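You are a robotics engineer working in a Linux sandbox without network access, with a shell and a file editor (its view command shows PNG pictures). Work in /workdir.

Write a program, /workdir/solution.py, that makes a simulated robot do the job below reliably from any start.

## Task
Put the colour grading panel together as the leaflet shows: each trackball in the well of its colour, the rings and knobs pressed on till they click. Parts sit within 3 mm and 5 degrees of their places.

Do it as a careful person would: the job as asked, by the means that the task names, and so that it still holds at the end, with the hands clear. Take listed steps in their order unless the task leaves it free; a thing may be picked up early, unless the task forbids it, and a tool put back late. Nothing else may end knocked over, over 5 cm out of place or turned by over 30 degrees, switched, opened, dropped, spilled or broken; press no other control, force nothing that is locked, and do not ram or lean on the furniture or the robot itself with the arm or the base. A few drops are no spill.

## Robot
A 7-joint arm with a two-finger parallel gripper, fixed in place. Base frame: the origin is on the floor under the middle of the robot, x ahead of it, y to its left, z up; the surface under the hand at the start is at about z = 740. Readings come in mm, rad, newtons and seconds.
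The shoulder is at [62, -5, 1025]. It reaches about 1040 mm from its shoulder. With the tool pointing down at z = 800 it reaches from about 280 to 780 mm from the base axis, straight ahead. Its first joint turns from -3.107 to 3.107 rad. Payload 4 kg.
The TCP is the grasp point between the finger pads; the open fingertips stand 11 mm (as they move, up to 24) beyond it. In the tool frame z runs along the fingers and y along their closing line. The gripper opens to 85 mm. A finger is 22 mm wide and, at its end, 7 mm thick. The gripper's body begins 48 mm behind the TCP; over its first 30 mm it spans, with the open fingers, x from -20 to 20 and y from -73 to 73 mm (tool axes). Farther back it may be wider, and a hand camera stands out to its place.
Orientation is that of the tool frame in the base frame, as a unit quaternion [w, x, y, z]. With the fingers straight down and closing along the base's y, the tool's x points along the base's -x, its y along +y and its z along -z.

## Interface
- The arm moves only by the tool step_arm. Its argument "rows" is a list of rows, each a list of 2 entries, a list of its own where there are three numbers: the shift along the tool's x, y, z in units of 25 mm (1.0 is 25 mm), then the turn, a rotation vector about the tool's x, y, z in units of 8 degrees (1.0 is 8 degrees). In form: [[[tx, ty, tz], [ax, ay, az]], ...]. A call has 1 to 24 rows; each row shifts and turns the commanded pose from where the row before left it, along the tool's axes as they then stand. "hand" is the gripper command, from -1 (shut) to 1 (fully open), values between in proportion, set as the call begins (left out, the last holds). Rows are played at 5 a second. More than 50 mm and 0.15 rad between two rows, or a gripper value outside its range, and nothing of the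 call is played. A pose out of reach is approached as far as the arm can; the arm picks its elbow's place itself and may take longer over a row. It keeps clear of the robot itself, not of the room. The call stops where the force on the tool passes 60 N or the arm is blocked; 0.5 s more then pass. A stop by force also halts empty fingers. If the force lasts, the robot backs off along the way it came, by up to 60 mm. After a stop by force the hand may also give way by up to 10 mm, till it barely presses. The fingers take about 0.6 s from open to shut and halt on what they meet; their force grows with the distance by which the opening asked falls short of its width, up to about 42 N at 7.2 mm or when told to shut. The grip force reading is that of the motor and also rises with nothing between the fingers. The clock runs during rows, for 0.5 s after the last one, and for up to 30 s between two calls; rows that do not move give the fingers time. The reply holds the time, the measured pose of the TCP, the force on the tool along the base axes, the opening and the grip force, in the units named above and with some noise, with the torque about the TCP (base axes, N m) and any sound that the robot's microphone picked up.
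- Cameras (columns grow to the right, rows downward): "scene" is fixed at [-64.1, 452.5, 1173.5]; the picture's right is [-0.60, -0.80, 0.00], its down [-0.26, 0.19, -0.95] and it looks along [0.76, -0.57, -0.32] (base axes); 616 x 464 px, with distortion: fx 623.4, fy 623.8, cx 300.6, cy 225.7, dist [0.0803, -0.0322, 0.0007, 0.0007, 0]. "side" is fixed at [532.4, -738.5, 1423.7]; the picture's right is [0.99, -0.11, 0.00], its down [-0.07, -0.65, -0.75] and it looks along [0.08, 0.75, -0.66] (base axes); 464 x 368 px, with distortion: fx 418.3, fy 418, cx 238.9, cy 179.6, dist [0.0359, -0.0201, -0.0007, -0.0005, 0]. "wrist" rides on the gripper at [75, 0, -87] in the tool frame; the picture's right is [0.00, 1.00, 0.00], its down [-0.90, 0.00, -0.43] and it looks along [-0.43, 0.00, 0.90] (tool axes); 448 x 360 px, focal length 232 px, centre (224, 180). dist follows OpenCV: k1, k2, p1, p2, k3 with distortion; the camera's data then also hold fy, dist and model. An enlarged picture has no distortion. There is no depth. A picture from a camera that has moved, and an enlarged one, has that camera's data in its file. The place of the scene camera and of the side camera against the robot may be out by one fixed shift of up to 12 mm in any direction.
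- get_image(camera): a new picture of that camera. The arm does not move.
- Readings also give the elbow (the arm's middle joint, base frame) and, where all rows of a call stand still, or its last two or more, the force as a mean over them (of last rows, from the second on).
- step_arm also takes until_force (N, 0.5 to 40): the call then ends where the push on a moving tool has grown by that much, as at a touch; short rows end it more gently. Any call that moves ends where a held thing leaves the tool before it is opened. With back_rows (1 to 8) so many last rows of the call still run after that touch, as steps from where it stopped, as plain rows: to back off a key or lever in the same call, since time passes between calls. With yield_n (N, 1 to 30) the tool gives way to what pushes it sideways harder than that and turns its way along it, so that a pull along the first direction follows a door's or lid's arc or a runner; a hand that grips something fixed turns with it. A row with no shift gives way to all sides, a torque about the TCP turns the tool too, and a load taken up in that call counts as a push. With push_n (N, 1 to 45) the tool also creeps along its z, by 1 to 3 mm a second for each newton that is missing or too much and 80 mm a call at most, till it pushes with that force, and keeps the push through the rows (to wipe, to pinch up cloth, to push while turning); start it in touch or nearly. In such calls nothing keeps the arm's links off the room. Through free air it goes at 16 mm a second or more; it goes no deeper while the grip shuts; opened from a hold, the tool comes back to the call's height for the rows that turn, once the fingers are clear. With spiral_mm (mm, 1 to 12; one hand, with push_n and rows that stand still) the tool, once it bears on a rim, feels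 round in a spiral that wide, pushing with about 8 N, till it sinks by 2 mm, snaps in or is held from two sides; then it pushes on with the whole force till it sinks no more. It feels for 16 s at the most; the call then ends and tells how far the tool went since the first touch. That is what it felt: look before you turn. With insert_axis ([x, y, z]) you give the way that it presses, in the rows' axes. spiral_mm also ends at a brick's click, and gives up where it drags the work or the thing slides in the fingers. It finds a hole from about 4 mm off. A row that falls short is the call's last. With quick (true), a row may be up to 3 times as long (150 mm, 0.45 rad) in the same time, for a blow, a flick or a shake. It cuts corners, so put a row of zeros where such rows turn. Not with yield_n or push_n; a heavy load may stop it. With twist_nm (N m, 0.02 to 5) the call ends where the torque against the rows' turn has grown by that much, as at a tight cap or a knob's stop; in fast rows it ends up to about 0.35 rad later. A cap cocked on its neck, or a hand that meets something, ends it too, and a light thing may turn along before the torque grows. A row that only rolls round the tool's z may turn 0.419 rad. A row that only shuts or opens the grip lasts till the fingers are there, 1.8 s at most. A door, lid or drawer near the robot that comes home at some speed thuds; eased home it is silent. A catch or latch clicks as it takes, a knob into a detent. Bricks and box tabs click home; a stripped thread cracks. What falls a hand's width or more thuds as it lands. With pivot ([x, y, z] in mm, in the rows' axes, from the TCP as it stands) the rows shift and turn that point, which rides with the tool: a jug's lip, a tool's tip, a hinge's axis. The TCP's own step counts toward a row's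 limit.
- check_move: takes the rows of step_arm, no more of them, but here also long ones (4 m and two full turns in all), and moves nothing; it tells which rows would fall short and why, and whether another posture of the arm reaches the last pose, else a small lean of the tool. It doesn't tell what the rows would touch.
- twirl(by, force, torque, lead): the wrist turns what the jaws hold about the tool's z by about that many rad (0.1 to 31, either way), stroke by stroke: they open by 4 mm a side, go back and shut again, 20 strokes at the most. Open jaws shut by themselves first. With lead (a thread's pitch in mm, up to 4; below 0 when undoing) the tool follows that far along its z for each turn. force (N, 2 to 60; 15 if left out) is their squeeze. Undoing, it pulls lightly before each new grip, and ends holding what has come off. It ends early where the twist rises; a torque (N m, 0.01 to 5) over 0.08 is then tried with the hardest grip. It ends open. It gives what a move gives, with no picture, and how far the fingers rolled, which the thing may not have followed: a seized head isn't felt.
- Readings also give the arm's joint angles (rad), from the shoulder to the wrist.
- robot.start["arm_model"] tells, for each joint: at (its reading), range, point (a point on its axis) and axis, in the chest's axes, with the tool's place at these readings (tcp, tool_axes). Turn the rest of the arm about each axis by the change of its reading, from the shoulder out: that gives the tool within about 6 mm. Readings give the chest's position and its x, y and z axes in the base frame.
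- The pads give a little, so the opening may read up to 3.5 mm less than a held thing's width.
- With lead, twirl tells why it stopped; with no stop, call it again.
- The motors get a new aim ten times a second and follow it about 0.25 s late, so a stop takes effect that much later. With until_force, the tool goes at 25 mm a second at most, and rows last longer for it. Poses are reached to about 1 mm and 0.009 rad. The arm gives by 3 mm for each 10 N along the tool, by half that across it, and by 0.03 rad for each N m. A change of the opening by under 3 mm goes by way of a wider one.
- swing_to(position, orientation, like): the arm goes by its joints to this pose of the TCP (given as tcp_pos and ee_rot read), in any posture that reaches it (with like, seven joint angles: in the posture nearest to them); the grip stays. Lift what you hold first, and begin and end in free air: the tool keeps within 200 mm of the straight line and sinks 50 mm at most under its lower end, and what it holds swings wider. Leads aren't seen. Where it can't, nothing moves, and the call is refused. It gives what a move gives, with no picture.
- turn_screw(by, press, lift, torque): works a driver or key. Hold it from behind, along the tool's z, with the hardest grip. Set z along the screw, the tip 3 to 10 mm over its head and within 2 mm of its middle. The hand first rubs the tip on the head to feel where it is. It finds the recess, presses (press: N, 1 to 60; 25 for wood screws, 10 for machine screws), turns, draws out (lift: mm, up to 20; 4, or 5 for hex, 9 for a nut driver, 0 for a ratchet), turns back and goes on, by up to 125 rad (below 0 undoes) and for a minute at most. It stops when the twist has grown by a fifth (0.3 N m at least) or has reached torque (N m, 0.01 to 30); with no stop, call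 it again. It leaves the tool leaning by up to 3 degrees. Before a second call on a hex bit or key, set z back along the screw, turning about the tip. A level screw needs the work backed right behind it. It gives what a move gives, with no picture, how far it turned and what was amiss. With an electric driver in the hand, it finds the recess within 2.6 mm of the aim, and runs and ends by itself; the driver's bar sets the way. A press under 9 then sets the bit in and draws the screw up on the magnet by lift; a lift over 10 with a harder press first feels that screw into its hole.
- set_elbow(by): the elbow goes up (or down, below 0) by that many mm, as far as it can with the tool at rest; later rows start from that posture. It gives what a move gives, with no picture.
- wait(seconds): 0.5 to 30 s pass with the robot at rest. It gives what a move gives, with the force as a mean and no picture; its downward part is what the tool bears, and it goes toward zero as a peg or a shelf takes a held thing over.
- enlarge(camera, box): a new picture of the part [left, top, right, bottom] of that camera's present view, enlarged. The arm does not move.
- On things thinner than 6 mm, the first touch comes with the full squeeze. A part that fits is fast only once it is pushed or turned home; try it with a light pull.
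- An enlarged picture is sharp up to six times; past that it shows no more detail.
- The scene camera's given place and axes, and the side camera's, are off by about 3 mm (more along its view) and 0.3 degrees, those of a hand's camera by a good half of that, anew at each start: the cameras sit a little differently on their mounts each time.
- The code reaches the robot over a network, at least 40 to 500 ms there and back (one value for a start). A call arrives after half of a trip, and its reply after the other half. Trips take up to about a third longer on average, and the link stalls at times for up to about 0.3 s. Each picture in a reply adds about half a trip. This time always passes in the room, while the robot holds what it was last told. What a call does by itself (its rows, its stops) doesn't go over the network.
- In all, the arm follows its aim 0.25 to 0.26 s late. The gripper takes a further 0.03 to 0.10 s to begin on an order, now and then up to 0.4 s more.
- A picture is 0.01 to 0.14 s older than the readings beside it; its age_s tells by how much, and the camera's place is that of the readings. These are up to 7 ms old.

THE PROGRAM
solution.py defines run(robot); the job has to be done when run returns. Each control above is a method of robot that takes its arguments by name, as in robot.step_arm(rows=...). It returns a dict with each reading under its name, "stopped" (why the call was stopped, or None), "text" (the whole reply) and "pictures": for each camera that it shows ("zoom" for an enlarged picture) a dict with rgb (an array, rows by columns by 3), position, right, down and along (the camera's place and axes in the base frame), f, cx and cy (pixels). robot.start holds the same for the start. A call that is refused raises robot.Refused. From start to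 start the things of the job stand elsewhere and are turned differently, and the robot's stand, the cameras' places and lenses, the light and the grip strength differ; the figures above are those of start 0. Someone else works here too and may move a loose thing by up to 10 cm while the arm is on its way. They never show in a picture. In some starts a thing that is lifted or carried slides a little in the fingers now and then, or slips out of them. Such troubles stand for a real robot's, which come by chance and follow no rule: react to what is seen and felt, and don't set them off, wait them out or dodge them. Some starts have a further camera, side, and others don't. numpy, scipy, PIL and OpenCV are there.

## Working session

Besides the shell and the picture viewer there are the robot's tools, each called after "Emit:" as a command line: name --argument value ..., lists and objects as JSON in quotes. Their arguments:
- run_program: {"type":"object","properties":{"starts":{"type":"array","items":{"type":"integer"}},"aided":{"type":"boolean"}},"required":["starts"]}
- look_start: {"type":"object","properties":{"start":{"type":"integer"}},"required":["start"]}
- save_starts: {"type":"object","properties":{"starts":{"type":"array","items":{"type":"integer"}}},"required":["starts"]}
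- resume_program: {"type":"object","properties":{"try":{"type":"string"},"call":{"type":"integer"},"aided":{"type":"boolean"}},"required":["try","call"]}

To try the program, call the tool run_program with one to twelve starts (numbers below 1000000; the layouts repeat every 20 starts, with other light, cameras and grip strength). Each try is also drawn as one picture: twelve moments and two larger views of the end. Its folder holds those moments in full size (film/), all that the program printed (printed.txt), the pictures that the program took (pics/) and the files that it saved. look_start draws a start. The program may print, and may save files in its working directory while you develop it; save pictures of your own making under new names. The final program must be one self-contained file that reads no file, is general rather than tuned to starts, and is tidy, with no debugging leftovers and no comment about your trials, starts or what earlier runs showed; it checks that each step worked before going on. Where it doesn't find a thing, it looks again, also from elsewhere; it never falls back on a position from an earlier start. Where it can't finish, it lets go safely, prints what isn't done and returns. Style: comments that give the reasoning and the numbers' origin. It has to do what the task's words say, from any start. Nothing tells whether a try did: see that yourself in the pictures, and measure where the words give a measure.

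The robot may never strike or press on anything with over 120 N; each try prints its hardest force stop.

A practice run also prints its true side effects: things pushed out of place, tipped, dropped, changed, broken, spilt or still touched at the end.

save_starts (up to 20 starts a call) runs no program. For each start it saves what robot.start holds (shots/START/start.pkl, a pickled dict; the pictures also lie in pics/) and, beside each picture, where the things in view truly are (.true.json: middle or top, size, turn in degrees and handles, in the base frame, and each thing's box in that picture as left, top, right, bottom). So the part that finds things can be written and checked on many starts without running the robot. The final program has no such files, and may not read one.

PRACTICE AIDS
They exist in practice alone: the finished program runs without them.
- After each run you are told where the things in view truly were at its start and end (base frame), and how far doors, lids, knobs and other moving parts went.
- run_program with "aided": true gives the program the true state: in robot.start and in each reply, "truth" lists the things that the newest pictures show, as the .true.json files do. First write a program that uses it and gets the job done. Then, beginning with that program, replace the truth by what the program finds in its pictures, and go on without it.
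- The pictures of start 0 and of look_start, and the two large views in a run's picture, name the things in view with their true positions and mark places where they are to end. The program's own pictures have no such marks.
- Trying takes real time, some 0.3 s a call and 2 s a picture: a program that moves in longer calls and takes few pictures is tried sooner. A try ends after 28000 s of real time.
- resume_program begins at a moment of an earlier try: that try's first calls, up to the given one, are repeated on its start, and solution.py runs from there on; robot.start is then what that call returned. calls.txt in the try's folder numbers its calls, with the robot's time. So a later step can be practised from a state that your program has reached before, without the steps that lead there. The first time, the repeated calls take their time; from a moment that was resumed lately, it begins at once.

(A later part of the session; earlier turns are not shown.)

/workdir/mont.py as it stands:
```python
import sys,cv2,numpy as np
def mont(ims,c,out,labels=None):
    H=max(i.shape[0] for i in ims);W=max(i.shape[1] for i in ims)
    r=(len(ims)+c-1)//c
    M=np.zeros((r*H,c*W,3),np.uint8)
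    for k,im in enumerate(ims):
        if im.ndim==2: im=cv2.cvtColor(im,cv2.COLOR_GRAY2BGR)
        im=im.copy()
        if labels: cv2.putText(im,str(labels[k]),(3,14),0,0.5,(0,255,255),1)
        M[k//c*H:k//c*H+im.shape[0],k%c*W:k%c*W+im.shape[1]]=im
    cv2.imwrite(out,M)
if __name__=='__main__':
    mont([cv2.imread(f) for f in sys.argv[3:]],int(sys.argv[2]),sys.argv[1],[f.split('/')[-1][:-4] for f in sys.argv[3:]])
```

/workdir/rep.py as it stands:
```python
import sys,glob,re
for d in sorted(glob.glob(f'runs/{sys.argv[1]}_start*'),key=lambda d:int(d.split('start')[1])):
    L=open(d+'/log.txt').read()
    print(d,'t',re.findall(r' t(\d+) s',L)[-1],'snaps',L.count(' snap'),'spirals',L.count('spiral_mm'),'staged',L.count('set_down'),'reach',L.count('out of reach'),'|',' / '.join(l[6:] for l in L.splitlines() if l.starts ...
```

```bash
cd /workdir && cat src/h_job.py src/z_dev.py build.py dev.py
```

```text
# ---------------------------------------------------------------- the job

# Heights of the parts' middles over the panel once they are home, measured on the finished panel.
HOME = {"ball": 5.0, "ring": 7.0, "knob": 11.5}
# Speeds in mm per row. A ball that slips out keeps its speed and rolls on, so loads go slowly.
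FREE, LOADED, ROLLING, CLOSE = 40, 24, 12, 9


class Job:
    def __init__(self, robot):
        self.arm = Arm(robot)
        self.eye = Eye(robot, self.arm)
        self.panel = None
        self.held = None
        self.places, self.fitted, self.loose = [], [], []

    def room(self, without=None):
        """The obstacles, leaving out what lies at `without`: a part in hand, or the ball inside a ring."""
        return Room(self.panel, [part for part in self.loose + self.fitted
                                 if without is None or length(part.pos - without.pos) > 15])

    # ------------------------------------------------------------ moving about

    def clear_height(self, axes):
        """The height of the TCP at which the hand and its load pass over everything."""
        points = np.vstack([hand_points(20)] + [self.held.skin()] * 1 if self.held else [hand_points(20)])
        return self.panel.origin[2] + OVERHEAD - (points @ axes[2]).min()

    def travel(self, pos, axes, opening=None):
        """Up, across and down to a pose in free air."""
        arm = self.arm
        speed = FREE if not self.held else ROLLING if self.held.kind == "ball" else LOADED
        start, end = (vec(p[0], p[1], max(p[2], self.clear_height(r))) for p, r in ((arm.aim, arm.aim_axes), (pos, axes)))
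        legs = [(start, arm.aim_axes, 2 * CLOSE)] if start[2] > arm.aim[2] + 1 else []
        legs += [(end, axes, speed)] + ([(pos, axes, CLOSE)] if end[2] > pos[2] + 1 else [])
        if not arm.follow(*legs, rest=1, opening=opening):
            self.check_hold()
            if arm.reply["stopped"]:
                raise Trouble(f"the arm was stopped: {arm.reply['stopped']}")
            # The straight way left the arm's reach. A swing may sag by 50 mm, so it goes that much higher.
            arm.shift(55 * UP, FREE)
            arm.swing(end + 55 * UP, axes)
            arm.follow((pos, axes, 2 * CLOSE), rest=1, opening=opening)
        self.check_hold()

    def check_hold(self):
        if self.held and (self.arm.opening < 2 * SIZE[self.held.kind][0] - 6 or "left the tool" in self.arm.reply["text"]):
            lost, self.held = self.held.carried(self.arm.pos, self.arm.axes), None
            self.search_near(lost)
            raise Trouble(f"the {lost.name} slipped out")

    def view(self, point, distance, half, swivel=0, lean=10):
        self.travel(*self.eye.pose(point, distance, self.arm.bearing(point) + swivel, lean), opening=85)
        return self.eye.picture(point, half)

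    # ------------------------------------------------------------ finding things

    def find_panel(self):
        """Look down on the table from high up, at one bearing after another, till the panel shows."""
        arm = self.arm
        for bearing, reach in itertools.product(0.5 * arm.bearing(arm.pos) + vec(0, 40, -40, 80, -80), (540, 400)):
            point = vec(*arm.shoulder[:2], TABLE_GUESS) + about_z(bearing) @ vec(reach, 0, 0)
            arm.swing(*self.eye.pose(point, 520, bearing, 10))
            picture = self.eye.picture(point, 400)
            score, panel = spot_panel(picture)
            if score > 0.3:
                self.panel = panel
                picture = self.view(panel.origin, 330, 130)
                x, support = refine([picture], lambda x, _: panel.moved(x).outline(), vec(20, 20, 20, 5), (16, 10, 6, 3, 2))
                if support > 0.6:
                    self.panel = panel.moved(x)
                    return
        raise Trouble("the panel is nowhere to be seen")

    def sweep(self, reach, swivel, lean):
        """Six pictures that cover the board and the table round it, `reach` times as far as the first look."""
        corners = [(-1, 1), (-1, 0), (-1, -1), (1, -1), (1, 0), (1, 1)]
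        points = [self.panel.world(vec(BOARD_MIDDLE[0] + 105 * reach * x, 230 * reach * y, BOARD_Z)) for x, y in corners]
        return [self.view(point, 380, 145 * reach, wrap(self.facing() - self.arm.bearing(point)) + swivel, lean)
                for point in points]

    def facing(self):
        """The heading across the board, away from the robot."""
        return min((self.panel.yaw, self.panel.yaw + 180), key=lambda yaw: abs(wrap(yaw - self.arm.bearing(self.panel.origin))))

    def survey(self):
        """Measure the panel, read the wells' colours and find the parts."""
        pictures = self.sweep(1, 0, 10)
        pictures += [self.view(self.panel.origin, 215, 110, swivel, lean) for swivel, lean in ((60, 0), (0, 25), (-60, 0))]
        self.panel, self.eye.fix, support = calibrate(self.panel, pictures)
        if support < 0.6:
            raise Trouble("the panel could not be measured")
        self.arm.follow(rest=3, opening=30)
        self.eye.picture(self.arm.pos + 10 * self.arm.axes[:, 2], 28)
        seats = [("ball", well, colour) for well, colour in zip(WELLS, self.panel.colours(pictures))]
        seats += [("ring", well, "") for well in WELLS] + [("knob", shaft, "") for shaft in SHAFTS]
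        self.places = [Part(kind, self.panel.world(at + HOME[kind] * UP), colour=colour) for kind, at, colour in seats]
        self.note(pictures, [BOARD_Z])

    def note(self, pictures, levels):
        """Add the parts not yet accounted for that these pictures show."""
        for level, place in itertools.product(levels, {place.name: place for place in self.places}.values()):
            known = self.loose + self.fitted
            missing = sum(p.name == place.name for p in self.places) - sum(p.name == place.name for p in known)
            if missing > 0:
                self.loose += recognise(pictures, self.panel, place.kind, place.colour, missing, known, level)

    def search_near(self, part):
        """Look for a part that has left its place, from straight above and then from the side."""
        count = len(self.loose)
        for swivel, lean, half in ((0, 10, 135), (50, -10, 170)):
            point = vec(*part.pos[:2], self.panel.origin[2] + BOARD_Z)
            self.note([self.view(point, 330, half, swivel, lean)], [BOARD_Z, 0])
            if len(self.loose) > count:
                return

    def choose(self, place):
        """The part to fit at this place. If none is known, look again, from elsewhere and farther round."""
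        for sweep in ((1, 25, -10), (1.4, -25, 10), None):
            parts = [part for part in self.loose if part.name == place.name]
            if parts:
                return min(parts, key=lambda part: 1000 * (part.failures + 9 * self.room().threaded(part))
                           + length(part.pos - place.pos))
            if sweep:
                self.note(self.sweep(*sweep), [BOARD_Z, 0])
        return None

    def look_at(self, part):
        """Measure a loose part from close by. It may have been moved since it was last seen."""
        pictures = [self.eye.picture(part.pos, SIZE[part.kind][0] + 24)]
        if part.studied and pictures[0].agreement(part.outline(pictures[0].eye), 2) > 0.5:
            return part
        self.loose.remove(part)
        seen = locate(pictures, part, self.panel, 2.5)
        if not self.credible(seen, pictures[0]):
            found = recognise(pictures, self.panel, part.kind, part.colour, 1, self.loose + self.fitted)
            if not found:
                self.search_near(part)
                raise Trouble(f"the {part.name} is no longer where it was")
            seen = found[0]
        if seen.kind == "knob" and seen.tilt > 30:
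            # Only a slanting view shows which end of a fallen knob has the cap.
            pictures = [self.view(seen.pos, 175, 34, swivel, -20) for swivel in (-45, 45)] + pictures
            seen = replace(locate(pictures, seen, self.panel, 3), studied=True)
        self.loose.append(replace(seen, failures=part.failures))
        return self.loose[-1]

    @staticmethod
    def credible(part, picture):
        if part.kind == "ball":
            inside = picture.project(part.pos + 9 * SPOKES)
            return np.median(picture.sample(picture.images[part.colour], inside)) > 0.2 and part.support > 0.35
        return part.support > CONVINCING[part.kind] - 0.08

    def look_at_load(self):
        """Measure the held part anew: it may have slid or tipped in the fingers."""
        arm = self.arm
        expected = self.held.carried(arm.pos, arm.axes)
        picture = self.eye.picture(expected.pos, SIZE[expected.kind][0] + 12)
        tried = [sharpen([picture], search(picture, expected, spread, seed), (3, 3, 3, 0.2))
                 for seed, spread in enumerate([(1, 1, 0.03), (2.5, 2.5, 0.1), (4, 4, 0.25)])]
        seen = max(tried, key=lambda part: part.support + picture.agreement(part.outline(picture.eye), 1.5))
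        if seen.support > 0.3:
            self.held = replace(seen, pos=(seen.pos - arm.pos) @ arm.axes, axis=seen.axis @ arm.axes)

    # ------------------------------------------------------------ handling

    def fetch(self, part, place):
        """Pick the part up. Returns where it is to go: its place, or a spot to grip it anew from."""
        arm, looked_from = self.arm, None
        for _ in range(5):
            room = self.room(part)
            room.parts = [other for other in room.parts if length(other.pos - place.pos) > 5]
            plan = plan_for(arm, room, part, self.release_pose(place))
            if not plan.grip:
                if looked_from is not None:
                    raise Trouble(f"there is no safe grip on the {part.name}")
                self.travel(*self.eye.pose(part.pos, 190, arm.bearing(part.pos), 10), opening=85)
            else:
                width, (_, pos, axes) = 2 * SIZE[part.kind][0], plan.pick
                near = looked_from is not None and length(part.pos - looked_from) < 4
                self.travel(vec(*pos[:2], max(self.clear_height(axes), pos[2] + 30)), axes, width + 2 * plan.grip.slack) \
                    if not near or length((arm.aim - pos)[:2]) > 4 or length(turn_of(arm.aim_axes.T @ axes)) > 0.1 else None
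                if near:
                    break
            looked_from = part.pos
            part = self.look_at(part)
            if room.threaded(part):
                raise Captive(f"a {part.name} is threaded on a closed handle of the board")
        else:
            raise Trouble(f"the {part.name} does not keep still")

        part.failures += 1
        arm.follow((pos + 42 * UP, axes, 2 * CLOSE), opening=width + 2 * plan.grip.slack)
        if not arm.lower(pos, np.zeros(3), (30, 16, 0), 6) and arm.pos[2] > pos[2] + 3:
            raise Trouble(f"the fingers met something beside the {part.name}")
        arm.settle(pos)
        self.loose.remove(part)
        arm.grip(0)
        if abs(arm.opening - width) > 3.5:
            arm.grip(width + 2 * plan.grip.slack)
            self.search_near(part)
            raise Trouble(f"the fingers missed the {part.name}")
        self.held = replace(part, pos=(part.pos - arm.pos) @ arm.axes * [1, 0, 1], axis=unit(part.axis @ arm.axes * [1, 0, 1]),
                            studied=False)
        # Lift lightly at first: a part that is caught somewhere must not be torn loose.
        for move in ([plan.slide + UP] if plan.slide.any() else []) + [18 * UP * bool(plan.slide.any()) + 6 * UP]:
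            if not arm.shift(move, 5, until_force=12):
                self.check_hold()
                self.let_go()
                raise Trouble(f"the {part.name} is caught")
        return plan.goal

    def release_pose(self, place):
        """A ball is let go with the fingertips on the collar, some 10 mm over its seat, and drops in."""
        return replace(place, pos=place.pos + 11.5 * UP * (place.kind == "ball"))

    def bring(self, goal, height):
        """Carry the load till it is `height` over its goal, with a spin that leaves the fingers room."""
        _, pos, axes = stance(self.arm, self.room(goal), Grip(0, self.held, 4), goal)
        if pos is None:
            raise Trouble(f"the {self.held.name} sits too badly in the fingers")
        self.travel(pos + height * UP, axes)

    def let_go(self):
        arm, part = self.arm, self.held.carried(self.arm.pos, self.arm.axes)
        arm.grip(2 * SIZE[part.kind][0] + 9)
        self.held = None
        self.loose.append(part)
        self.rise()
        return part

    def rise(self):
        arm = self.arm
        arm.shift(max(self.clear_height(arm.aim_axes) - arm.aim[2], 0) * UP, CLOSE, rest=1)

    def set_down(self, goal):
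        arm = self.arm
        self.bring(goal, 8)
        arm.shift(-12 * UP, 2, until_force=2.5)
        self.check_hold()
        part = self.let_go()
        if part.tilt < 40:
            part.axis = UP.copy()
        part.pos[2] = self.panel.origin[2] + BOARD_Z + part.depth

    def drop_in(self, place):
        arm, goal = self.arm, self.release_pose(place)
        self.bring(goal, 8)
        self.look_at_load()
        arm.lower(goal.pos, self.held.pos, (2, -10), 3)
        self.check_hold()
        arm.shift(0.5 * UP, 1)
        return self.let_go()

    def press_on(self, place):
        """Press the held ring or knob home. Returns whether it clicked."""
        arm, clicks = self.arm, self.arm.clicks
        # How far over its seat the part first meets the collar or the shaft.
        meets = {"ring": 4.3, "knob": 9.0}[place.kind]
        self.bring(place, 26)
        for attempt in range(3):
            self.look_at_load()
            self.check_hold()
            if self.held.carried(arm.pos, arm.axes).tilt > 6:
                self.bring(place, 26)
                self.look_at_load()
            axes = tilt_to(arm.axes @ self.held.axis).T @ arm.aim_axes
            arm.follow((place.pos + (meets + 11) * UP - axes @ self.held.pos, axes, 5), until_force=6)
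            arm.lower(place.pos, self.held.pos, (meets + 6, meets + 2, -6), 9)
            if arm.clicks == clicks:
                self.check_hold()
                arm.shift(2.5 * UP, 2)
                arm.feel(12)
            if arm.clicks > clicks:
                return True
            self.check_hold()
            arm.shift((place.pos[2] + meets + 14 - (arm.pos + arm.axes @ self.held.pos)[2]) * UP, 3, until_force=10)
        return False

    def is_home(self, place):
        """Whether the picture from here shows the part within the 3 mm and 5 degrees that the job allows."""
        picture = self.eye.picture(place.pos, SIZE[place.kind][0] + 22)
        seen = sharpen([picture], place, (2, 2, 0.3, 0.05))
        return self.credible(replace(seen, support=1.0) if place.kind == "ball" else seen, picture) and length(seen.pos - place.pos) < 2.5

    def fit(self, place):
        """Get one part to its place, with several goes."""
        for _ in range(9):
            try:
                part = self.choose(place)
                if part is None:
                    print(f"No {place.name} is to be seen.")
                    return
                goal = self.fetch(part, place)
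                if length((goal.pos - place.pos)[:2]) > 1:
                    self.set_down(goal)
                    continue
                if place.kind == "ball":
                    part = self.drop_in(place)
                elif self.press_on(place):
                    self.arm.shift(self.arm.force[2] * 0.3 * UP, 2)
                    part = self.let_go()
                else:
                    raise Trouble(f"the {place.name} did not click")
                if self.is_home(place) or place.kind != "ball":
                    self.loose.remove(part)
                    self.fitted.append(place)
                    return
            except Captive as trouble:
                print(f"Left: {trouble}.")
                return
            except Trouble as trouble:
                print(f"Again: {trouble}.")
                self.recover()

    def recover(self):
        """Get the hand empty and back into free air."""
        if self.held:
            try:
                goal = replace(self.held, axis=UP.copy())
                spot = self.room().free_spots(self.arm.pos)[0]
                self.set_down(replace(goal, pos=spot + goal.depth * UP))
            except Trouble:
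                if self.held:
                    self.arm.shift(-100 * UP, 5, until_force=2.5)
                    self.let_go()
        self.rise()

    def run(self):
        self.find_panel()
        self.survey()
        for place in self.places:
            self.fit(place)
        self.view(self.panel.origin, 300, 130)
        missing = [place.name for place in self.places if place not in self.fitted]
        print("Not done: " + ", ".join(missing) if missing else "The panel is together.")


class Captive(Exception):
    """A part cannot be had without force."""


def run(robot):
    Job(robot).run()
import glob,sys
s=''.join(open(f).read() for f in sorted(glob.glob('/workdir/src/*.py')))
if 'dev' in sys.argv: s+=open('/workdir/z_dev.py').read()
open('/workdir/solution.py','w').write(s); compile(s,'solution.py','exec'); print(len(s.splitlines()),'lines')
import glob,pickle,sys,os,time
exec(''.join(open(f).read() for f in sorted(glob.glob('/workdir/src/*.py'))))
from mont import mont
def data(k): return pickle.load(open(glob.glob(f'/workdir/runs/01[01]_start{k}/data.pkl')[0],'rb'))
KS=[0,1,2,3,5,6,7,8,10,12,13,14,15,16,17,18]
np.set_printoptions(precision=2,suppress=True,linewidth=170)
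CAL=pickle.load(open('/workdir/cal.pkl','rb')) if os.path.exists('/workdir/cal.pkl') else None
def cal(k): o,y,f=CAL[k]; return Panel(o,y),f
def truths(D):
    seen=[]
    for s in D['shots'][::-1]:
        for t in s['truth']:
            if 'size' in t and t['size'][0]<100 and all(np.linalg.norm(vec(*t['centre'])-q['centre'])>8 for q in seen) and sum(q['name']==t['name'] for q in seen)<{'panel knob':4,'trackball ring':3}.get(t['name'],1): seen.append(t)
    return seen
def draw(pic,strokes,gamma=0.6,up=1):
    im=np.ascontiguousarray((255*(pic.data['rgb'][...,::-1]/255.)**gamma).astype(np.uint8))
    if up!=1: im=cv2.resize(im,None,fx=up,fy=up,interpolation=cv2.INTER_CUBIC)
    for s in strokes:
        for u,v in zip(pic.project(s.points),np.broadcast_to(s.seen,len(s.points))):
            if v and np.abs(u).max()<3000: cv2.circle(im,tuple(((u*up-0.5)*16).astype(int).tolist()),10,(0,255,255),-1,cv2.LINE_AA,4)
    return imcat: src/z_dev.py: No such file or directory
```

```bash
cd /workdir && sed -n 150,400p runs/013_start5/log.txt | cut -c1-230; cat z_dev.py
```

```text
  #102 t199 step_ 6 {'hand': 0.69} [-201.7 -228.3   59.8] y-37 l7 F[-0.1 -0.4 -0.2] w72.2  
  #103 t200 step_ 2 {'hand': 0.69} [-202.1 -227.5   34.5] y-37 l7 F[ 0.2  0.2 -0.6] w72.2  
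  #104 t201 step_ 3 {'until_force': 6} [-202.1 -228.1   22.7] y-37 l7 F[-0.1 -0.9 -0.5] w72.2  
  #105 t203 step_ 3 {'until_force': 6} [-200.6 -227.4    6.8] y-37 l7 F[ 0.2  0.2 -1.7] w72.2  
  #106 t205 step_ 4 {'until_force': 6} [-200.5 -227.8   -6.8] y-37 l7 F[ 0.  -0.4 -0.1] w72.2  
  #107 t206 step_ 1 {'until_force': 4} [-201.8 -227.4   -7.9] y-37 l7 F[-0.1 -0.6  0.5] w72.2  
  #108 t208 step_ 2 {'hand': -1.0} [-201.4 -227.6   -7.2] y-37 l7 F[ 0.8 -0.2  0. ] w58.0  
  #109 t209 step_ 2 {'until_force': 12} [-201.6 -228.1   -2.2] y-37 l7 F[-0.2  0.  -1.6] w58.0  
press_on
  #110 t213 step_ 18  [-30.4  -0.2  51.6] y-10 l0 F[-0.5  0.9 -0.2] w58.0  
load held[ 0.2  0.  16.6] lean0.0 roll-0.0 s0.57
  #111 pic 25
 -> held[-1.2  0.7 16.7] lean-9.7 roll4.7 s0.59
PRINT Again: the ring sits too badly in the fingers.
recover
set_down
  #112 t217 step_ 20 {'until_force': 2.5} [-28.6  -0.1  23.7] y-10 l0 F[ 1.5  1.4 -3.8] w57.6 snap stopped in row 7: the force on the tool changed by as much as was asked; the commanded pose now lies on the row's line, as far alon
let_go
  #113 t218 step_ 2 {'hand': 0.58} [-28.5  -0.1  23.6] y-10 l0 F[-0.5 -0.1  0.4] w67.6  
  #114 t220 step_ 5  [-28.6   0.8  59.6] y-10 l0 F[-0.3 -0.1  0.6] w67.6  
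  #115 t222 step_ 2  [-28.7   0.8  59.2] y-10 l0 F[0.4 0.  0.8] w67.6  
plan 0.7 held[-6.   0.  15.6] lean0.0 roll0.0 s0.00 slack 7 slide [  0. -21.   0.] pick [ -51.7 -318.2  -10.6] goal ring[-30.  -0.   7.] t0 h0 s0.00 2.6s
  #116 t226 step_ 15 {'hand': 0.69} [ -53.2 -318.5   61.9] y-96 l18 F[-0.8  0.3  0.2] w72.5  
look_at ring[ -51.2 -307.7  -23.6] t18 h-87 s0.67
  #117 pic 26
 -> ring[ -51.3 -308.3  -23.8] t18 h-88 s0.76
plan 0.6 held[-6.   0.  15.6] lean0.0 roll0.0 s0.00 slack 7 slide [  0. -18.   0.] pick [ -52.  -318.7  -10.7] goal ring[-30.  -0.   7.] t0 h0 s0.00 1.3s
  #118 t230 step_ 2 {'hand': 0.69} [ -50.5 -317.9   32.1] y-98 l18 F[0.4 0.3 0.5] w72.5  
  #119 t231 step_ 3 {'until_force': 6} [ -51.6 -319.4   18.8] y-98 l18 F[0.3 0.7 0.5] w72.5  
  #120 t233 step_ 3 {'until_force': 6} [ -51.4 -318.2    6.4] y-98 l18 F[ 0.5 -0.4  0.5] w72.5  
  #121 t234 step_ 4 {'until_force': 6} [ -52.  -318.4  -11.2] y-98 l18 F[-0.2  0.5  0.9] w72.5  
  #122 t236 step_ 2 {'hand': -1.0} [ -52.  -318.8  -10.5] y-98 l17 F[-0.1  0.3 -0.1] w57.2  
  #123 t238 step_ 4 {'until_force': 12} [ -52.7 -336.1  -10.5] y-98 l18 F[0.8 1.2 0.6] w57.2  
  #124 t240 step_ 5 {'until_force': 12} [ -53.2 -337.5   13.9] y-98 l17 F[-0.4 -0.4 -0.7] w57.2  
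press_on
  #125 t245 step_ 20  [-23.9  -0.1  48.4] y-10 l0 F[ 0.1  0.6 -0.9] w57.2  
load held[-6.1  0.  15.8] lean0.2 roll-0.0 s0.76
  #126 pic 27
 -> held[-4.3  0.4 15.8] lean0.7 roll0.1 s0.68
  #127 t247 step_ 3 {'until_force': 6} [-24.8  -0.2  38.4] y-10 l1 F[ 1.2  0.3 -0.7] w57.2  
  #128 t249 step_ 2 {'until_force': 9} [-24.3  -0.2  36.5] y-10 l1 F[0.1 0.2 4.1] w57.2  
  #129 t250 step_ 2 {'until_force': 9} [-24.3  -0.1  36. ] y-10 l1 F[ 0.1 -0.7 -0.1] w57.2  stopped in row 2: the force on the tool changed by as much as was asked; the commanded pose now lies on the row's line, as far along as th
  #130 t251 step_ 2  [-24.2  -1.2  38.5] y-10 l1 F[ 1.2 -0.1 -0.7] w57.2  
  #131 t269 step_ 3 {'push_n': 12, 'spiral_mm': 4} [-24.3  -2.7  33.5] y-13 l1 F[-3.4 -7.6  9.6] w56.9  time_s: 268.7 tcp_pos: [562.4, -73.3, 813.9] ee_rot: [0.006, 0.993, -0.117, 0.008] force: [-3.4, -7.6, 9.6] mean force: [-0.76
  #132 t270 step_ 3 {'until_force': 10} [-23.8   2.6  35.6] y-13 l1 F[0.5 0.1 0.5] w56.9  
load held[-4.3  0.4 15.8] lean0.7 roll0.1 s0.68
  #133 pic 28
 -> held[-5.   0.5 12.4] lean0.4 roll-0.1 s0.67
  #134 t273 step_ 2 {'until_force': 6} [-24.2   3.2  33.7] y-13 l0 F[-0.3 -0.2  0.8] w56.9  stopped in row 2: the force on the tool changed by as much as was asked; the commanded pose now lies on the row's line, as far along as th
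  #135 t274 step_ 2 {'until_force': 9} [-23.8   2.2  33.5] y-13 l1 F[-0.9  4.1  6.9] w56.9  
  #136 t275 step_ 2 {'until_force': 9} [-24.7   1.7  33.1] y-13 l1 F[-0.4 -0.1 -0.3] w56.9  stopped in row 2: the force on the tool changed by as much as was asked; the commanded pose now lies on the row's line, as far along as th
  #137 t277 step_ 2  [-24.9   0.5  34.9] y-13 l0 F[-0.2  0.1 -1.1] w56.9  
  #138 t289 step_ 3 {'push_n': 12, 'spiral_mm': 4} [-28.6   0.8  31.4] y-13 l1 F[ 0.  -0.7 -1. ] w56.9  time_s: 289.4 tcp_pos: [558.1, -69.8, 811.8] ee_rot: [0.002, 0.994, -0.11, 0.009] force: [0.0, -0.7, -1.0] mean force: [0.17, 
  #139 t291 step_ 3 {'until_force': 10} [-27.9   1.5  37.9] y-13 l1 F[0.  0.6 0. ] w56.9 pop 
load held[-5.   0.5 12.4] lean0.4 roll-0.1 s0.67
  #140 pic 29
 -> held[-3.9  0.3 10. ] lean-1.0 roll-0.7 s0.65
  #141 t293 step_ 2 {'until_force': 6} [-25.3  -0.5  35.4] y-13 l1 F[0.1 0.2 1. ] w56.9  stopped in row 2: the force on the tool changed by as much as was asked; the commanded pose now lies on the row's line, as far along as the t
  #142 t295 step_ 2 {'until_force': 9} [-26.1   0.2  33.5] y-13 l0 F[-0.7 -0.5 -0.1] w56.9  stopped in row 2: the force on the tool changed by as much as was asked; the commanded pose now lies on the row's line, as far along as th
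  #143 t296 step_ 2  [-26.    0.3  35.7] y-13 l0 F[-0.3 -0.3  0. ] w56.9  
  #144 t300 step_ 3 {'push_n': 12, 'spiral_mm': 4} [-27.7   0.7  30.8] y-13 l0 F[-0.4  0.1  0.9] w56.9 snap time_s: 299.6 tcp_pos: [559.0, -69.9, 811.2] ee_rot: [-0.002, 0.994, -0.112, 0.002] force: [-0.4, 0.1, 0.9] mean force: [-
  #145 t301 step_ 2  [-27.7   0.7  30.8] y-13 l0 F[ 1.1 -0.4 -4.6] w56.9  
let_go
  #146 t303 step_ 2 {'hand': 0.58} [-27.6   0.7  31. ] y-13 l0 F[-0.9 -0.6  0. ] w66.9  
  #147 t304 step_ 4  [-27.6   0.6  56.8] y-13 l0 F[ 0.2  1.6 -0.2] w66.9  
  #148 pic 30
is_home False
===== fit ring[-30. -85.   7.] t0 h0 s0.00
plan 0.7 held[-6.   0.  15.6] lean0.0 roll0.0 s0.00 slack 7 slide [0. 0. 0.] pick [-26.9   0.2  23.4] goal ring[-30. -85.   7.] t0 h0 s0.00 0.8s
  #149 t307 step_ 6 {'hand': 0.69} [-26.7  -0.4  60.3] y14 l11 F[-0.1 -0.3  0.2] w71.9  
look_at ring[-29.9  -0.6   7. ] t11 h-166 s0.59
  #150 pic 31
search_near
  #151 t310 step_ 5 {'hand': 1.0} [-78.5   5.5 202.2] y-8 l10 F[-0.2  0.7 -0.4] w85.0  
  #152 pic 32
loose knob[-210.1  -26.   -30.5] t0 h25 s0.96; knob[-174.9  108.   -19.5] t0 h-19 s0.94; knob[-135.9 -144.   -19.5] t0 h-146 s0.94; knob[  16.9 -288.2  -19.5] t0 h65 s0.86
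  #153 t314 step_ 10 {'hand': 1.0} [ -5.   20.7 206.5] y43 l10 F[ 0.2  0.4 -0.4] w85.0  
  #154 pic 33
loose knob[-210.1  -26.   -30.5] t0 h25 s0.96; knob[-174.9  108.   -19.5] t0 h-19 s0.94; knob[-135.9 -144.   -19.5] t0 h-146 s0.94; knob[  16.9 -288.2  -19.5] t0 h65 s0.86
PRINT Again: the ring is no longer where it was.
recover
  #155 t317 step_ 2  [ -5.1  20.7 206.6] y42 l10 F[-0.5 -0.8 -0.7] w85.0  
  #156 t319 step_ 8 {'hand': 1.0} [-104.7  249.7  250.9] y25 l10 F[-0.3  0.5  0.4] w85.0  
  #157 pic 34
  #158 t322 step_ 7 {'hand': 1.0} [-100.1   22.6  251.7] y25 l10 F[-1.  -0.3  0.7] w85.0  
  #159 pic 35
  #160 t325 step_ 7 {'hand': 1.0} [-102.5 -208.7  251. ] y25 l10 F[-0.2 -0.3 -0.6] w85.0  
  #161 pic 36
  #162 t327 step_ 5 {'hand': 1.0} [  41.6 -241.3  259. ] y25 l5 F[ 0.7 -1.  -0.3] w85.0  
  #163 pic 37
  #164 t330 step_ 8 {'hand': 1.0} [ 57.9   1.3 256.7] y25 l0 F[ 0.4 -0.4  0.1] w85.0  
  #165 pic 38
  #166 t333 step_ 7 {'hand': 1.0} [ 60.2 231.4 256. ] y25 l0 F[-0.6 -0.8  0. ] w85.0  
  #167 pic 39
loose knob[-210.1  -26.   -30.5] t0 h25 s0.96; knob[-174.9  108.   -19.5] t0 h-19 s0.94; knob[-135.9 -144.   -19.5] t0 h-146 s0.94; knob[  16.9 -288.2  -19.5] t0 h65 s0.86
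  #168 t340 step_ 9 {'hand': 1.0} [-238.2  342.9  256.1] y-25 l10 F[-0.2  0.9 -0.1] w85.0  
  #169 pic 40
  #170 t344 step_ 10 {'hand': 1.0} [-234.8   17.3  254.3] y-25 l10 F[-0.8 -0.9  0.4] w85.0  
  #171 pic 41
  #172 t347 step_ 10 {'hand': 1.0} [-236.5 -301.   249.3] y-25 l10 F[0.2 0.2 0. ] w85.0  
  #173 pic 42
  #174 t350 step_ 8 {'hand': 1.0} [  39.2 -291.3  249.1] y-25 l15 F[-0.7  0.2  0.5] w85.0  
  #175 pic 43
  #176 t354 step_ 9 {'hand': 1.0} [ 58.4  21.1 253.8] y-25 l10 F[ 0.  -0.1  0.3] w85.0  
  #177 pic 44
  #178 t357 step_ 10 {'hand': 1.0} [ 57.6 274.8 250.2] y-25 l10 F[-0.1  0.3 -0.1] w85.0  time_s: 356.8 tcp_pos: [644.2, 204.2, 1030.6] ee_rot: [0.019, 0.972, -0.217, 0.085] force: [-0.1, 0.3, -0.1] moment: [-0.01, 0.04, 0.0] gripp
  #179 t358 step_ 2  [ 58.  273.3 255.8] y-26 l10 F[0.6 0.3 1. ] w85.0  time_s: 357.9 tcp_pos: [644.6, 202.7, 1036.2] ee_rot: [0.017, 0.971, -0.221, 0.087] force: [0.6, 0.3, 1.0] moment: [0.0, 0.05, 0.03] gripper_width: 85.0 grip_
  #180 t365 swing 0  [ 58.6 342.3 307.8] y-25 l10 F[ 0.4 -1.  -0.9] w85.0  
  #181 t367 step_ 5 {'hand': 1.0} [ 57.2 341.3 254.1] y-25 l10 F[-1.   0.9  0.1] w85.0  
  #182 pic 45
loose knob[-210.1  -26.   -30.5] t0 h25 s0.96; knob[-174.9  108.   -19.5] t0 h-19 s0.94; knob[-135.9 -144.   -19.5] t0 h-146 s0.94; knob[  16.9 -288.2  -19.5] t0 h65 s0.86
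PRINT No ring is to be seen.
===== fit knob[ 42.  105.   11.5] t0 h0 s0.00
plan 0.0 held[ 0.   0.  19.4] lean0.0 roll0.0 s0.00 slack 7 slide [0. 0. 0.] pick [-174.9  108.    -0.1] goal knob[ 42.  105.   11.5] t0 h0 s0.00 0.6s
  #183 t377 step_ 11 {'hand': -0.19} [-178.8  107.2   60.2] y10 l0 F[ 0.  -0.1  0.4] w34.1  
look_at knob[-174.9  108.   -19.5] t0 h-19 s0.94
  #184 pic 46
 -> knob[-174.7  108.1  -19.5] t0 h69 s0.93
plan 0.0 held[ 0.   0.  19.4] lean0.0 roll0.0 s0.00 slack 7 slide [0. 0. 0.] pick [-174.7  108.1   -0.1] goal knob[ 42.  105.   11.5] t0 h0 s0.00 0.4s
  #185 t380 step_ 1 {'hand': -0.19} [-176.8  109.1   43.7] y10 l0 F[ 0.1  1.  -0.9] w34.1  
  #186 t382 step_ 3 {'until_force': 6} [-173.9  107.3   28.5] y10 l0 F[ 0.4  0.4 -0.7] w34.1  
  #187 t383 step_ 3 {'until_force': 6} [-175.   109.7   14.6] y10 l0 F[ 0.8 -0.4  0.1] w34.1  
  #188 t385 step_ 3 {'until_force': 6} [-173.2  107.6   -0.9] y10 l0 F[-0.1  0.1  0. ] w34.1  
  #189 t386 step_ 1 {'until_force': 4} [-174.9  108.5   -0.8] y10 l0 F[0.3 0.9 0.7] w34.1  
  #190 t387 step_ 1 {'until_force': 4} [-173.9  107.6    0.7] y10 l0 F[-0.7 -0.2  0.3] w34.1  
  #191 t388 step_ 1 {'until_force': 4} [-175.2  108.2   -0.4] y10 l0 F[-0.4  0.6 -0.6] w34.1  
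  #192 t389 step_ 2 {'hand': -1.0} [-175.2  108.1   -0.3] y10 l0 F[ 0.1 -0.6 -0.8] w20.5  
  #193 t390 step_ 2 {'until_force': 12} [-174.4  108.5    6.7] y10 l0 F[-0.4  0.  -0.1] w20.5  
press_on
  #194 t394 step_ 15  [ 40.5 105.6  56.5] y0 l0 F[ 0.1 -0.7  0.7] w20.5  
load held[ 0.6  0.  19.2] lean-0.2 roll-0.0 s0.93
  #195 pic 47
 -> held[ 0.8  0.2 18.9] lean-0.5 roll-0.3 s0.71
  #196 t397 step_ 2 {'until_force': 6} [ 42.9 107.1  49. ] y-0 l1 F[ 0.8  0.  -0.3] w20.5  
  #197 t398 step_ 1 {'until_force': 9} [ 40.7 104.3  45.5] y-0 l1 F[ 0.4 -1.2 -0.2] w20.5  
  #198 t399 step_ 1 {'until_force': 9} [ 41.8 104.7  41.5] y-0 l1 F[ 0.2  0.2 -0.4] w20.5  
  #199 t401 step_ 12 {'until_force': 9} [ 41.9 104.7  40. ] y-0 l1 F[0.1 0.1 0. ] w20.5  stopped in row 6: the force on the tool changed by as much as was asked; the commanded pose now lies on the row's line, as far along as the t
  #200 t402 step_ 2  [ 40.1 104.3  43.1] y-0 l1 F[ 0.4 -0.5  0.9] w20.5  
  #201 t407 step_ 3 {'push_n': 12, 'spiral_mm': 4} [ 39.7 106.9  29.9] y0 l0 F[-0.1 -0.5 -0.6] w20.5 snap time_s: 407.4 tcp_pos: [626.3, 36.3, 810.3] ee_rot: [0.003, 1.0, 0.001, -0.002] force: [-0.1, -0.5, -0.6] mean force: [-0.77
  #202 t408 step_ 1  [ 39.7 106.9  29.9] y0 l0 F[ 1.9  0.1 -3.5] w20.5  
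let_go
  #203 t410 step_ 2 {'hand': -0.31} [ 39.7 106.9  30. ] y0 l0 F[-0.4 -0.2  0.1] w29.1  
  #204 t412 step_ 4  [ 38.  106.5  57.7] y0 l0 F[-0.6  0.   0.5] w29.1  
  #205 pic 48
is_home False
===== fit knob[42.  35.  11.5] t0 h0 s0.00
plan 0.0 held[ 0.   0.  19.4] lean0.0 roll0.0 s0.00 slack 7 slide [0. 0. 0.] pick [-135.9 -144.    -0.1] goal knob[42.  35.  11.5] t0 h0 s0.00 0.3s
  #206 t416 step_ 9 {'hand': -0.19} [-137.8 -145.2   57.6] y-30 l0 F[-1.3  0.4  0. ] w34.5  
look_at knob[-135.9 -144.   -19.5] t0 h-146 s0.94
  #207 pic 49
 -> knob[-135.9 -144.   -19.5] t0 h162 s0.91
plan 0.0 held[ 0.   0.  19.4] lean0.0 roll0.0 s0.00 slack 7 slide [0. 0. 0.] pick [-135.9 -144.    -0.1] goal knob[42.  35.  11.5] t0 h0 s0.00 0.3s
  #208 t419 step_ 1 {'hand': -0.19} [-136.8 -142.5   41.4] y-30 l0 F[-0.2  0.   0.5] w34.5  
  #209 t420 step_ 3 {'until_force': 6} [-134.5 -144.2   30.8] y-30 l0 F[-0.8 -0.7 -0.5] w34.5  
  #210 t422 step_ 3 {'until_force': 6} [-134.4 -144.5   14.6] y-30 l0 F[0.3 0.7 0.2] w34.5  
  #211 t423 step_ 3 {'until_force': 6} [-135.7 -143.2    0.7] y-30 l0 F[-0.6  1.6  0. ] w34.5  
  #212 t424 step_ 1 {'until_force': 4} [-136.4 -144.6    0.1] y-30 l0 F[-0.6  0.5 -0.7] w34.5  
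  #213 t426 step_ 2 {'hand': -1.0} [-136.3 -144.5    0. ] y-30 l0 F[-0.4  0.2 -0.6] w20.5  
  #214 t427 step_ 2 {'until_force': 12} [-136.3 -144.6    6.5] y-30 l0 F[ 0.3  0.6 -0.9] w20.5  
press_on
  #215 t431 step_ 17  [42.7 36.8 56.8] y-0 l0 F[ 0.1  0.5 -0.2] w20.5  
load held[ 0.  -0.  19.5] lean0.1 roll0.0 s0.91
  #216 pic 50
 -> held[-0.   0.8 19.1] lean-0.7 roll-0.1 s0.71
  #217 t434 step_ 2 {'until_force': 6} [42.3 36.3 50.5] y-0 l1 F[-0.1  0.2 -0.6] w20.5  
  #218 t435 step_ 1 {'until_force': 9} [42.8 36.2 45.2] y-0 l1 F[0.8 0.4 0.1] w20.5  
  #219 t436 step_ 1 {'until_force': 9} [42.6 36.3 41.2] y-0 l1 F[ 0.3 -0.4  0.2] w20.5  
  #220 t438 step_ 12 {'until_force': 9} [43.3 34.8 40.3] y-0 l1 F[-0.6  0.7  0.3] w20.5  stopped in row 7: the force on the tool changed by as much as was asked; the commanded pose now lies on the row's line, as far along as the t
  #221 t439 step_ 2  [42.1 35.  42.7] y-0 l1 F[-0.3  0.1 -0.2] w20.5  
  #222 t445 step_ 3 {'push_n': 12, 'spiral_mm': 4} [40.1 37.2 30.4] y0 l1 F[ 0.1 -1.4  0.4] w20.5 snap time_s: 445.1 tcp_pos: [626.7, -33.4, 810.8] ee_rot: [0.002, 1.0, 0.0, -0.005] force: [0.1, -1.4, 0.4] mean force: [-0.96, -0.4
  #223 t446 step_ 2  [40.1 37.2 30.4] y0 l1 F[ 2.2 -2.  -4.8] w20.5  
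let_go
  #224 t448 step_ 2 {'hand': -0.31} [40.2 37.2 30.4] y0 l1 F[-0.6 -0.3  0.5] w29.1  
  #225 t450 step_ 4  [40.5 37.  57.1] y0 l1 F[0.4 0.  0.5] w29.1  
  #226 pic 51
is_home False
===== fit knob[ 42.  -35.   11.5] t0 h0 s0.00
plan 0.4 held[ 0.   0.  19.4] lean0.0 roll0.0 s0.00 slack 7 slide [0. 0. 0.] pick [-210.1  -26.   -11.1] goal knob[ 42.  -35.   11.5] t0 h0 s0.00 0.3s
  #227 t453 step_ 8 {'hand': -0.19} [-211.5  -27.3   59.8] y-20 l0 F[0.5 0.6 0.1] w34.4  
look_at knob[-210.1  -26.   -30.5] t0 h25 s0.96
  #228 pic 52
 -> knob[-209.7  -25.8  -30.5] t0 h143 s0.92
plan 0.4 held[ 0.   0.  19.4] lean0.0 roll0.0 s0.00 slack 7 slide [0. 0. 0.] pick [-209.7  -25.8  -11.1] goal knob[ 42.  -35.   11.5] t0 h0 s0.00 0.3s
  #229 t456 step_ 2 {'hand': -0.19} [-208.8  -25.9   30.7] y-20 l0 F[-1.2 -0.3 -0.4] w34.4  
  #230 t458 step_ 3 {'until_force': 6} [-209.9  -25.5   20. ] y-20 l0 F[ 0.   0.7 -0.4] w34.4  
  #231 t460 step_ 4 {'until_force': 6} [-211.6  -25.     4. ] y-20 l0 F[-0.6  0.1  0.1] w34.4  
  #232 t461 step_ 4 {'until_force': 6} [-209.2  -25.9  -12.4] y-20 l0 F[-0.1 -0.3  0.4] w34.4  
  #233 t462 step_ 1 {'until_force': 4} [-208.6  -26.9  -10. ] y-20 l0 F[ 0.2  0.  -0.6] w34.4  
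  #234 t463 step_ 1 {'until_force': 4} [-209.1  -25.6  -11.2] y-20 l0 F[ 0.  -0.1  0.4] w34.4  
  #235 t465 step_ 2 {'hand': -1.0} [-209.   -25.7  -11.1] y-20 l0 F[ 0.  -0.7  0.9] w20.5  
  #236 t466 step_ 2 {'until_force': 12} [-209.4  -24.5   -4.7] y-20 l0 F[ 0.7  0.1 -0.1] w20.5  
press_on
  #237 t471 step_ 17  [ 42.8 -34.5  56.6] y-10 l0 F[-0.1 -0.3  0.1] w20.5  
load held[-0.7  0.  19.4] lean0.0 roll0.0 s0.92
  #238 pic 53
 -> held[-0.7  0.2 19.3] lean-0.7 roll0.4 s0.67
  #239 t473 step_ 2 {'until_force': 6} [ 42.6 -34.5  49.4] y-10 l1 F[-0.5 -0.2 -0.3] w20.5  
  #240 t474 step_ 1 {'until_force': 9} [ 43.1 -34.8  45.4] y-10 l1 F[-0.6 -0.1  0.4] w20.5  
  #241 t475 step_ 1 {'until_force': 9} [ 43.4 -34.7  42.6] y-10 l1 F[ 0.1 -0.1 -0.2] w20.5  
  #242 t477 step_ 12 {'until_force': 9} [ 43.9 -34.8  40.1] y-10 l1 F[-0.5 -1.2  0.7] w20.5  stopped in row 7: the force on the tool changed by as much as was asked; the commanded pose now lies on the row's line, as far along as t
  #243 t479 step_ 2  [ 43.7 -34.5  42.6] y-10 l1 F[ 0.2  0.7 -0.6] w20.5  
  #244 t486 step_ 3 {'push_n': 12, 'spiral_mm': 4} [ 40.1 -33.   30.3] y-10 l0 F[-0.5 -1.   0.1] w20.5 snap time_s: 486.4 tcp_pos: [626.8, -103.6, 810.7] ee_rot: [0.003, 0.996, -0.087, -0.001] force: [-0.5, -1.0, 0.1] mean force: 
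  #245 t488 step_ 2  [ 40.1 -33.   30.3] y-10 l0 F[ 1.1 -1.3 -4. ] w20.5  
let_go
  #246 t490 step_ 2 {'hand': -0.31} [ 40.2 -33.   30.4] y-10 l0 F[-1.   0.   0.2] w29.3  
  #247 t491 step_ 4  [ 40.7 -33.7  57.9] y-10 l0 F[ 0.5 -0.6  0.3] w29.3  
  #248 pic 54
is_home False
===== fit knob[  42.  -105.    11.5] t0 h0 s0.00
plan 0.1 held[ 0.   0.  19.4] lean0.0 roll0.0 s0.00 slack 7 slide [0. 0. 0.] pick [  16.9 -288.2   -0.1] goal knob[  42.  -105.    11.5] t0 h0 s0.00 0.3s
  #249 t495 step_ 8 {'hand': -0.19} [  19.1 -285.8   56. ] y-20 l0 F[0.3 0.  0.2] w34.3  
look_at knob[  16.9 -288.2  -19.5] t0 h65 s0.86
  #250 pic 55
 -> knob[  17.3 -288.1  -19.5] t0 h-4 s0.94
plan 0.1 held[ 0.   0.  19.4] lean0.0 roll0.0 s0.00 slack 7 slide [0. 0. 0.] pick [  17.3 -288.1   -0.1] goal knob[  42.  -105.    11.5] t0 h0 s0.00 0.2s
  #251 t498 step_ 1 {'hand': -0.19} [  18.1 -287.6   42. ] y-20 l0 F[0.  0.7 1.7] w34.3  
  #252 t499 step_ 3 {'until_force': 6} [  16.6 -289.8   29.9] y-20 l0 F[ 0.4  0.7 -0.6] w34.3  
  #253 t501 step_ 3 {'until_force': 6} [  18.4 -288.7   16.1] y-20 l0 F[-1.   0.5  0. ] w34.3  
  #254 t502 step_ 4 {'until_force': 6} [  17.4 -288.3    0.6] y-20 l0 F[ 0.3 -0.5 -0.1] w34.3  
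  #255 t504 step_ 2 {'hand': -1.0} [  17.2 -288.1    0.2] y-20 l0 F[-0.1 -0.3 -0.1] w20.2  
  #256 t505 step_ 2 {'until_force': 12} [  16.3 -288.2    6.9] y-20 l0 F[ 0.1 -0.5 -0.5] w20.2  
press_on
  #257 t509 step_ 14  [  41.  -107.1   58.5] y-20 l0 F[ 0.2 -0.3 -1. ] w20.2  
load held[ 0.1 -0.  19.7] lean-0.1 roll0.0 s0.94
  #258 pic 56
 -> held[ 0.1  0.4 19.8] lean-0.9 roll0.2 s0.72
  #259 t511 step_ 2 {'until_force': 6} [  42.9 -105.3   51. ] y-20 l1 F[-0.4 -0.3 -0.4] w20.2  
  #260 t512 step_ 1 {'until_force': 9} [  40.8 -104.9   46.4] y-20 l1 F[-0.3 -0.6 -0.3] w20.2  
  #261 t513 step_ 1 {'until_force': 9} [  42.4 -104.7   41.5] y-20 l1 F[ 0.7 -0.4 -0.3] w20.2  
  #262 t516 step_ 11 {'until_force': 9} [  43.9 -105.    40.7] y-20 l1 F[-0.2 -0.5  0.7] w20.2  stopped in row 8: the force on the tool changed by as much as was asked; the commanded pose now lies on the row's line, as far along a
  #263 t517 step_ 2  [  42.3 -104.7   42.7] y-20 l1 F[ 0.5 -0.4  0.1] w20.2  
  #264 t523 step_ 3 {'push_n': 12, 'spiral_mm': 4} [  39.2 -103.5   30.5] y-20 l1 F[ 0.3 -0.1  0.1] w20.2 snap time_s: 522.6 tcp_pos: [625.9, -174.1, 810.9] ee_rot: [0.003, 0.985, -0.175, -0.007] force: [0.3, -0.1, 0.1] mean force
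  #265 t524 step_ 2  [  39.3 -103.5   30.5] y-20 l1 F[-1.6 -0.7 -3.1] w20.2  
let_go
  #266 t526 step_ 2 {'hand': -0.31} [  39.3 -103.5   30.6] y-20 l1 F[-0.6 -0.7 -0.2] w29.1  
  #267 t528 step_ 4  [  38.8 -103.3   58.7] y-20 l1 F[ 0.1  0.6 -0.6] w29.1  
  #268 pic 57
is_home False
  #269 t531 step_ 7 {'hand': 1.0} [-47.8   8.2 200.8] y-7 l10 F[-1.   0.7 -0.1] w85.1  
  #270 pic 58
PRINT Not done: ring


# ---------------------------------------------------------------- practice logging
import pickle as _pk, time as _t, traceback as _tb
_LOG = open("log.txt", "w")
_PICS = []
_J = [None]
np.set_printoptions(precision=1, suppress=True, linewidth=200)
_print = print
def _log(*a):
    _print(*a, file=_LOG, flush=True)
def print(*a):
    _print(f"[{_J[0].arm.reply['time_s']:.0f}]", *a); _log("PRINT", *a)
def _P(p):
    j = _J[0]
    if p is None: return "None"
    return f"{p.name}{j.panel.local(p.pos)} t{p.tilt:.0f} h{heading(p.axis):.0f} s{p.support:.2f}"
class _Proxy:
    def __init__(s, r): s._r = r; s.start = r.start; s.Refused = r.Refused; s.n = 0
    def __getattr__(s, name):
        def call(**k):
            o = getattr(s._r, name)(**k); s.n += 1; j = _J[0]
            if name == "enlarge":
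                _PICS.append(dict(pic=o["pictures"]["zoom"], truth=o.get("truth"), pos=j.arm.pos, axes=j.arm.axes, opening=j.arm.opening, held=j.held.__dict__.copy() if j.held else None, call=s.n))
                _log(f"  #{s.n} pic {len(_PICS)-1}")
            else:
                p = vec(*o["tcp_pos"]); p = j.panel.local(p) if j and j.panel else p
                R = Rotation.from_quat(np.roll(o["ee_rot"], -1)).as_matrix()
                opts = {a: (round(b, 2) if isinstance(b, float) else b) for a, b in k.items() if a not in ("rows", "position", "orientation", "like", "insert_axis")}
                extra = o["text"].replace("\n", " ")[:260] if ("spiral_mm" in k or "out of reach" in o["text"]) else (o["stopped"] or "")
                _log(f"  #{s.n} t{o['time_s']:.0f} {name[:5]} {len(k.get('rows', []))} {opts or ''} {p} y{heading(np.cross(UP, R[:, 1])):.0f} l{angle(R[:, 2], -UP):.0f} F{vec(*o['force'])} w{o['gripper_width']} {o.get('heard') or ''} {extra}")
            return o
        return call
def _wrap(cls, name, show):
    f = getattr(cls, name)
    def g(self, *a, **k):
        before = show(self, a, None, True)
        if before: _log(before)
        r = f(self, *a, **k)
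        after = show(self, a, r, False)
        if after: _log(after)
        return r
    setattr(cls, name, g)
def _H(h): return f"held{h.pos} lean{np.degrees(np.arctan2(h.axis[0], -h.axis[2])):.1f} roll{np.degrees(np.arcsin(h.axis[1])):.1f} s{h.support:.2f}"
_wrap(Job, "look_at", lambda s, a, r, b: f"look_at {_P(a[0])}" if b else f" -> {_P(r)}")
_wrap(Job, "look_at_load", lambda s, a, r, b: ("load " if b else " -> ") + _H(s.held))
_wrap(Job, "note", lambda s, a, r, b: None if b else "loose " + "; ".join(_P(p) for p in s.loose))
_wrap(Job, "fit", lambda s, a, r, b: f"===== fit {_P(a[0])}" if b else None)
_wrap(Job, "is_home", lambda s, a, r, b: None if b else f"is_home {r}")
_wrap(Job, "survey", lambda s, a, r, b: None if b else f"panel {s.panel} fix {s.eye.fix[:3]} {np.degrees(s.eye.fix[3:])}")
for _n in ("set_down", "drop_in", "press_on", "recover", "let_go", "search_near"):
    _wrap(Job, _n, lambda s, a, r, b, n=_n: n if b else None)
_plan_for = plan_for
def plan_for(arm, room, part, place):
    t = _t.time(); p = _plan_for(arm, room, part, place)
    _log(f"plan {p.cost:.1f}", *((_H(p.grip.held), "slack", p.grip.slack, "slide", p.slide, "pick", _J[0].panel.local(p.pick.pos), "goal", _P(p.goal)) if p.grip else ()), f"{_t.time()-t:.1f}s")
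    return p
_spot = spot_panel
def spot_panel(p):
    r = _spot(p); _log("spot", r); return r
def run(robot):
    j = Job(_Proxy(robot)); _J[0] = j
    try:
        j.run()
    except Exception:
        _log(_tb.format_exc()); _print(_tb.format_exc()[-600:])
    finally:
        _pk.dump(dict(pics=_PICS, panel=j.panel and (j.panel.origin, j.panel.yaw), fix=j.eye.fix), open("data.pkl", "wb"))
```

```bash
cd /workdir && python rep.py 013; ls runs/013_start5 runs/013_start5/film; cat runs/013_start5/printed.txt
```

```text
runs/013_start0 t 514 snaps 6 spirals 1 staged 2 reach 0 | Left: a ring is threaded on a closed handle of the board. / Not done: ring 
runs/013_start2 t 339 snaps 7 spirals 0 staged 0 reach 0 | The panel is together. 
runs/013_start3 t 468 snaps 7 spirals 0 staged 1 reach 0 | The panel is together. 
runs/013_start4 t 626 snaps 7 spirals 0 staged 4 reach 0 | Again: the knob slipped out. / The panel is together. 
runs/013_start5 t 531 snaps 7 spirals 7 staged 1 reach 0 | Again: the ring sits too badly in the fingers. / Again: the ring is no longer where it was. / No ring is to be seen. / Not done: ring 
runs/013_start9 t 324 snaps 7 spirals 1 staged 0 reach 0 | The panel is together. 
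runs/013_start10 t 526 snaps 7 spirals 1 staged 3 reach 0 | Again: the arm cannot swing there: it found no way there; nothing moved. / The panel is together. 
runs/013_start12 t 378 snaps 7 spirals 0 staged 1 reach 0 | Again: the ring slipped out. / The panel is together. 
runs/013_start13 t 501 snaps 7 spirals 0 staged 2 reach 0 | The panel is together. 
runs/013_start15 t 465 snaps 7 spirals 0 staged 3 reach 0 | Again: the arm cannot swing there: it found no way there; nothing moved. / The panel is together. 
runs/013_start16 t 395 snaps 7 spirals 0 staged 1 reach 0 | The panel is together. 
runs/013_start17 t 440 snaps 7 spirals 0 staged 2 reach 0 | The panel is together. 
runs/013_start5:
calls.txt
data.pkl
film
film.png
log.txt
pics
printed.txt
solution.py

runs/013_start5/film:
00_0s.png
01_28s.png
02_48s.png
03_86s.png
04_113s.png
05_149s.png
06_176s.png
07_221s.png
08_290s.png
09_365s.png
10_431s.png
11_531s.png
[213] Again: the ring sits too badly in the fingers.
[314] Again: the ring is no longer where it was.
[367] No ring is to be seen.
[531] Not done: ring
```

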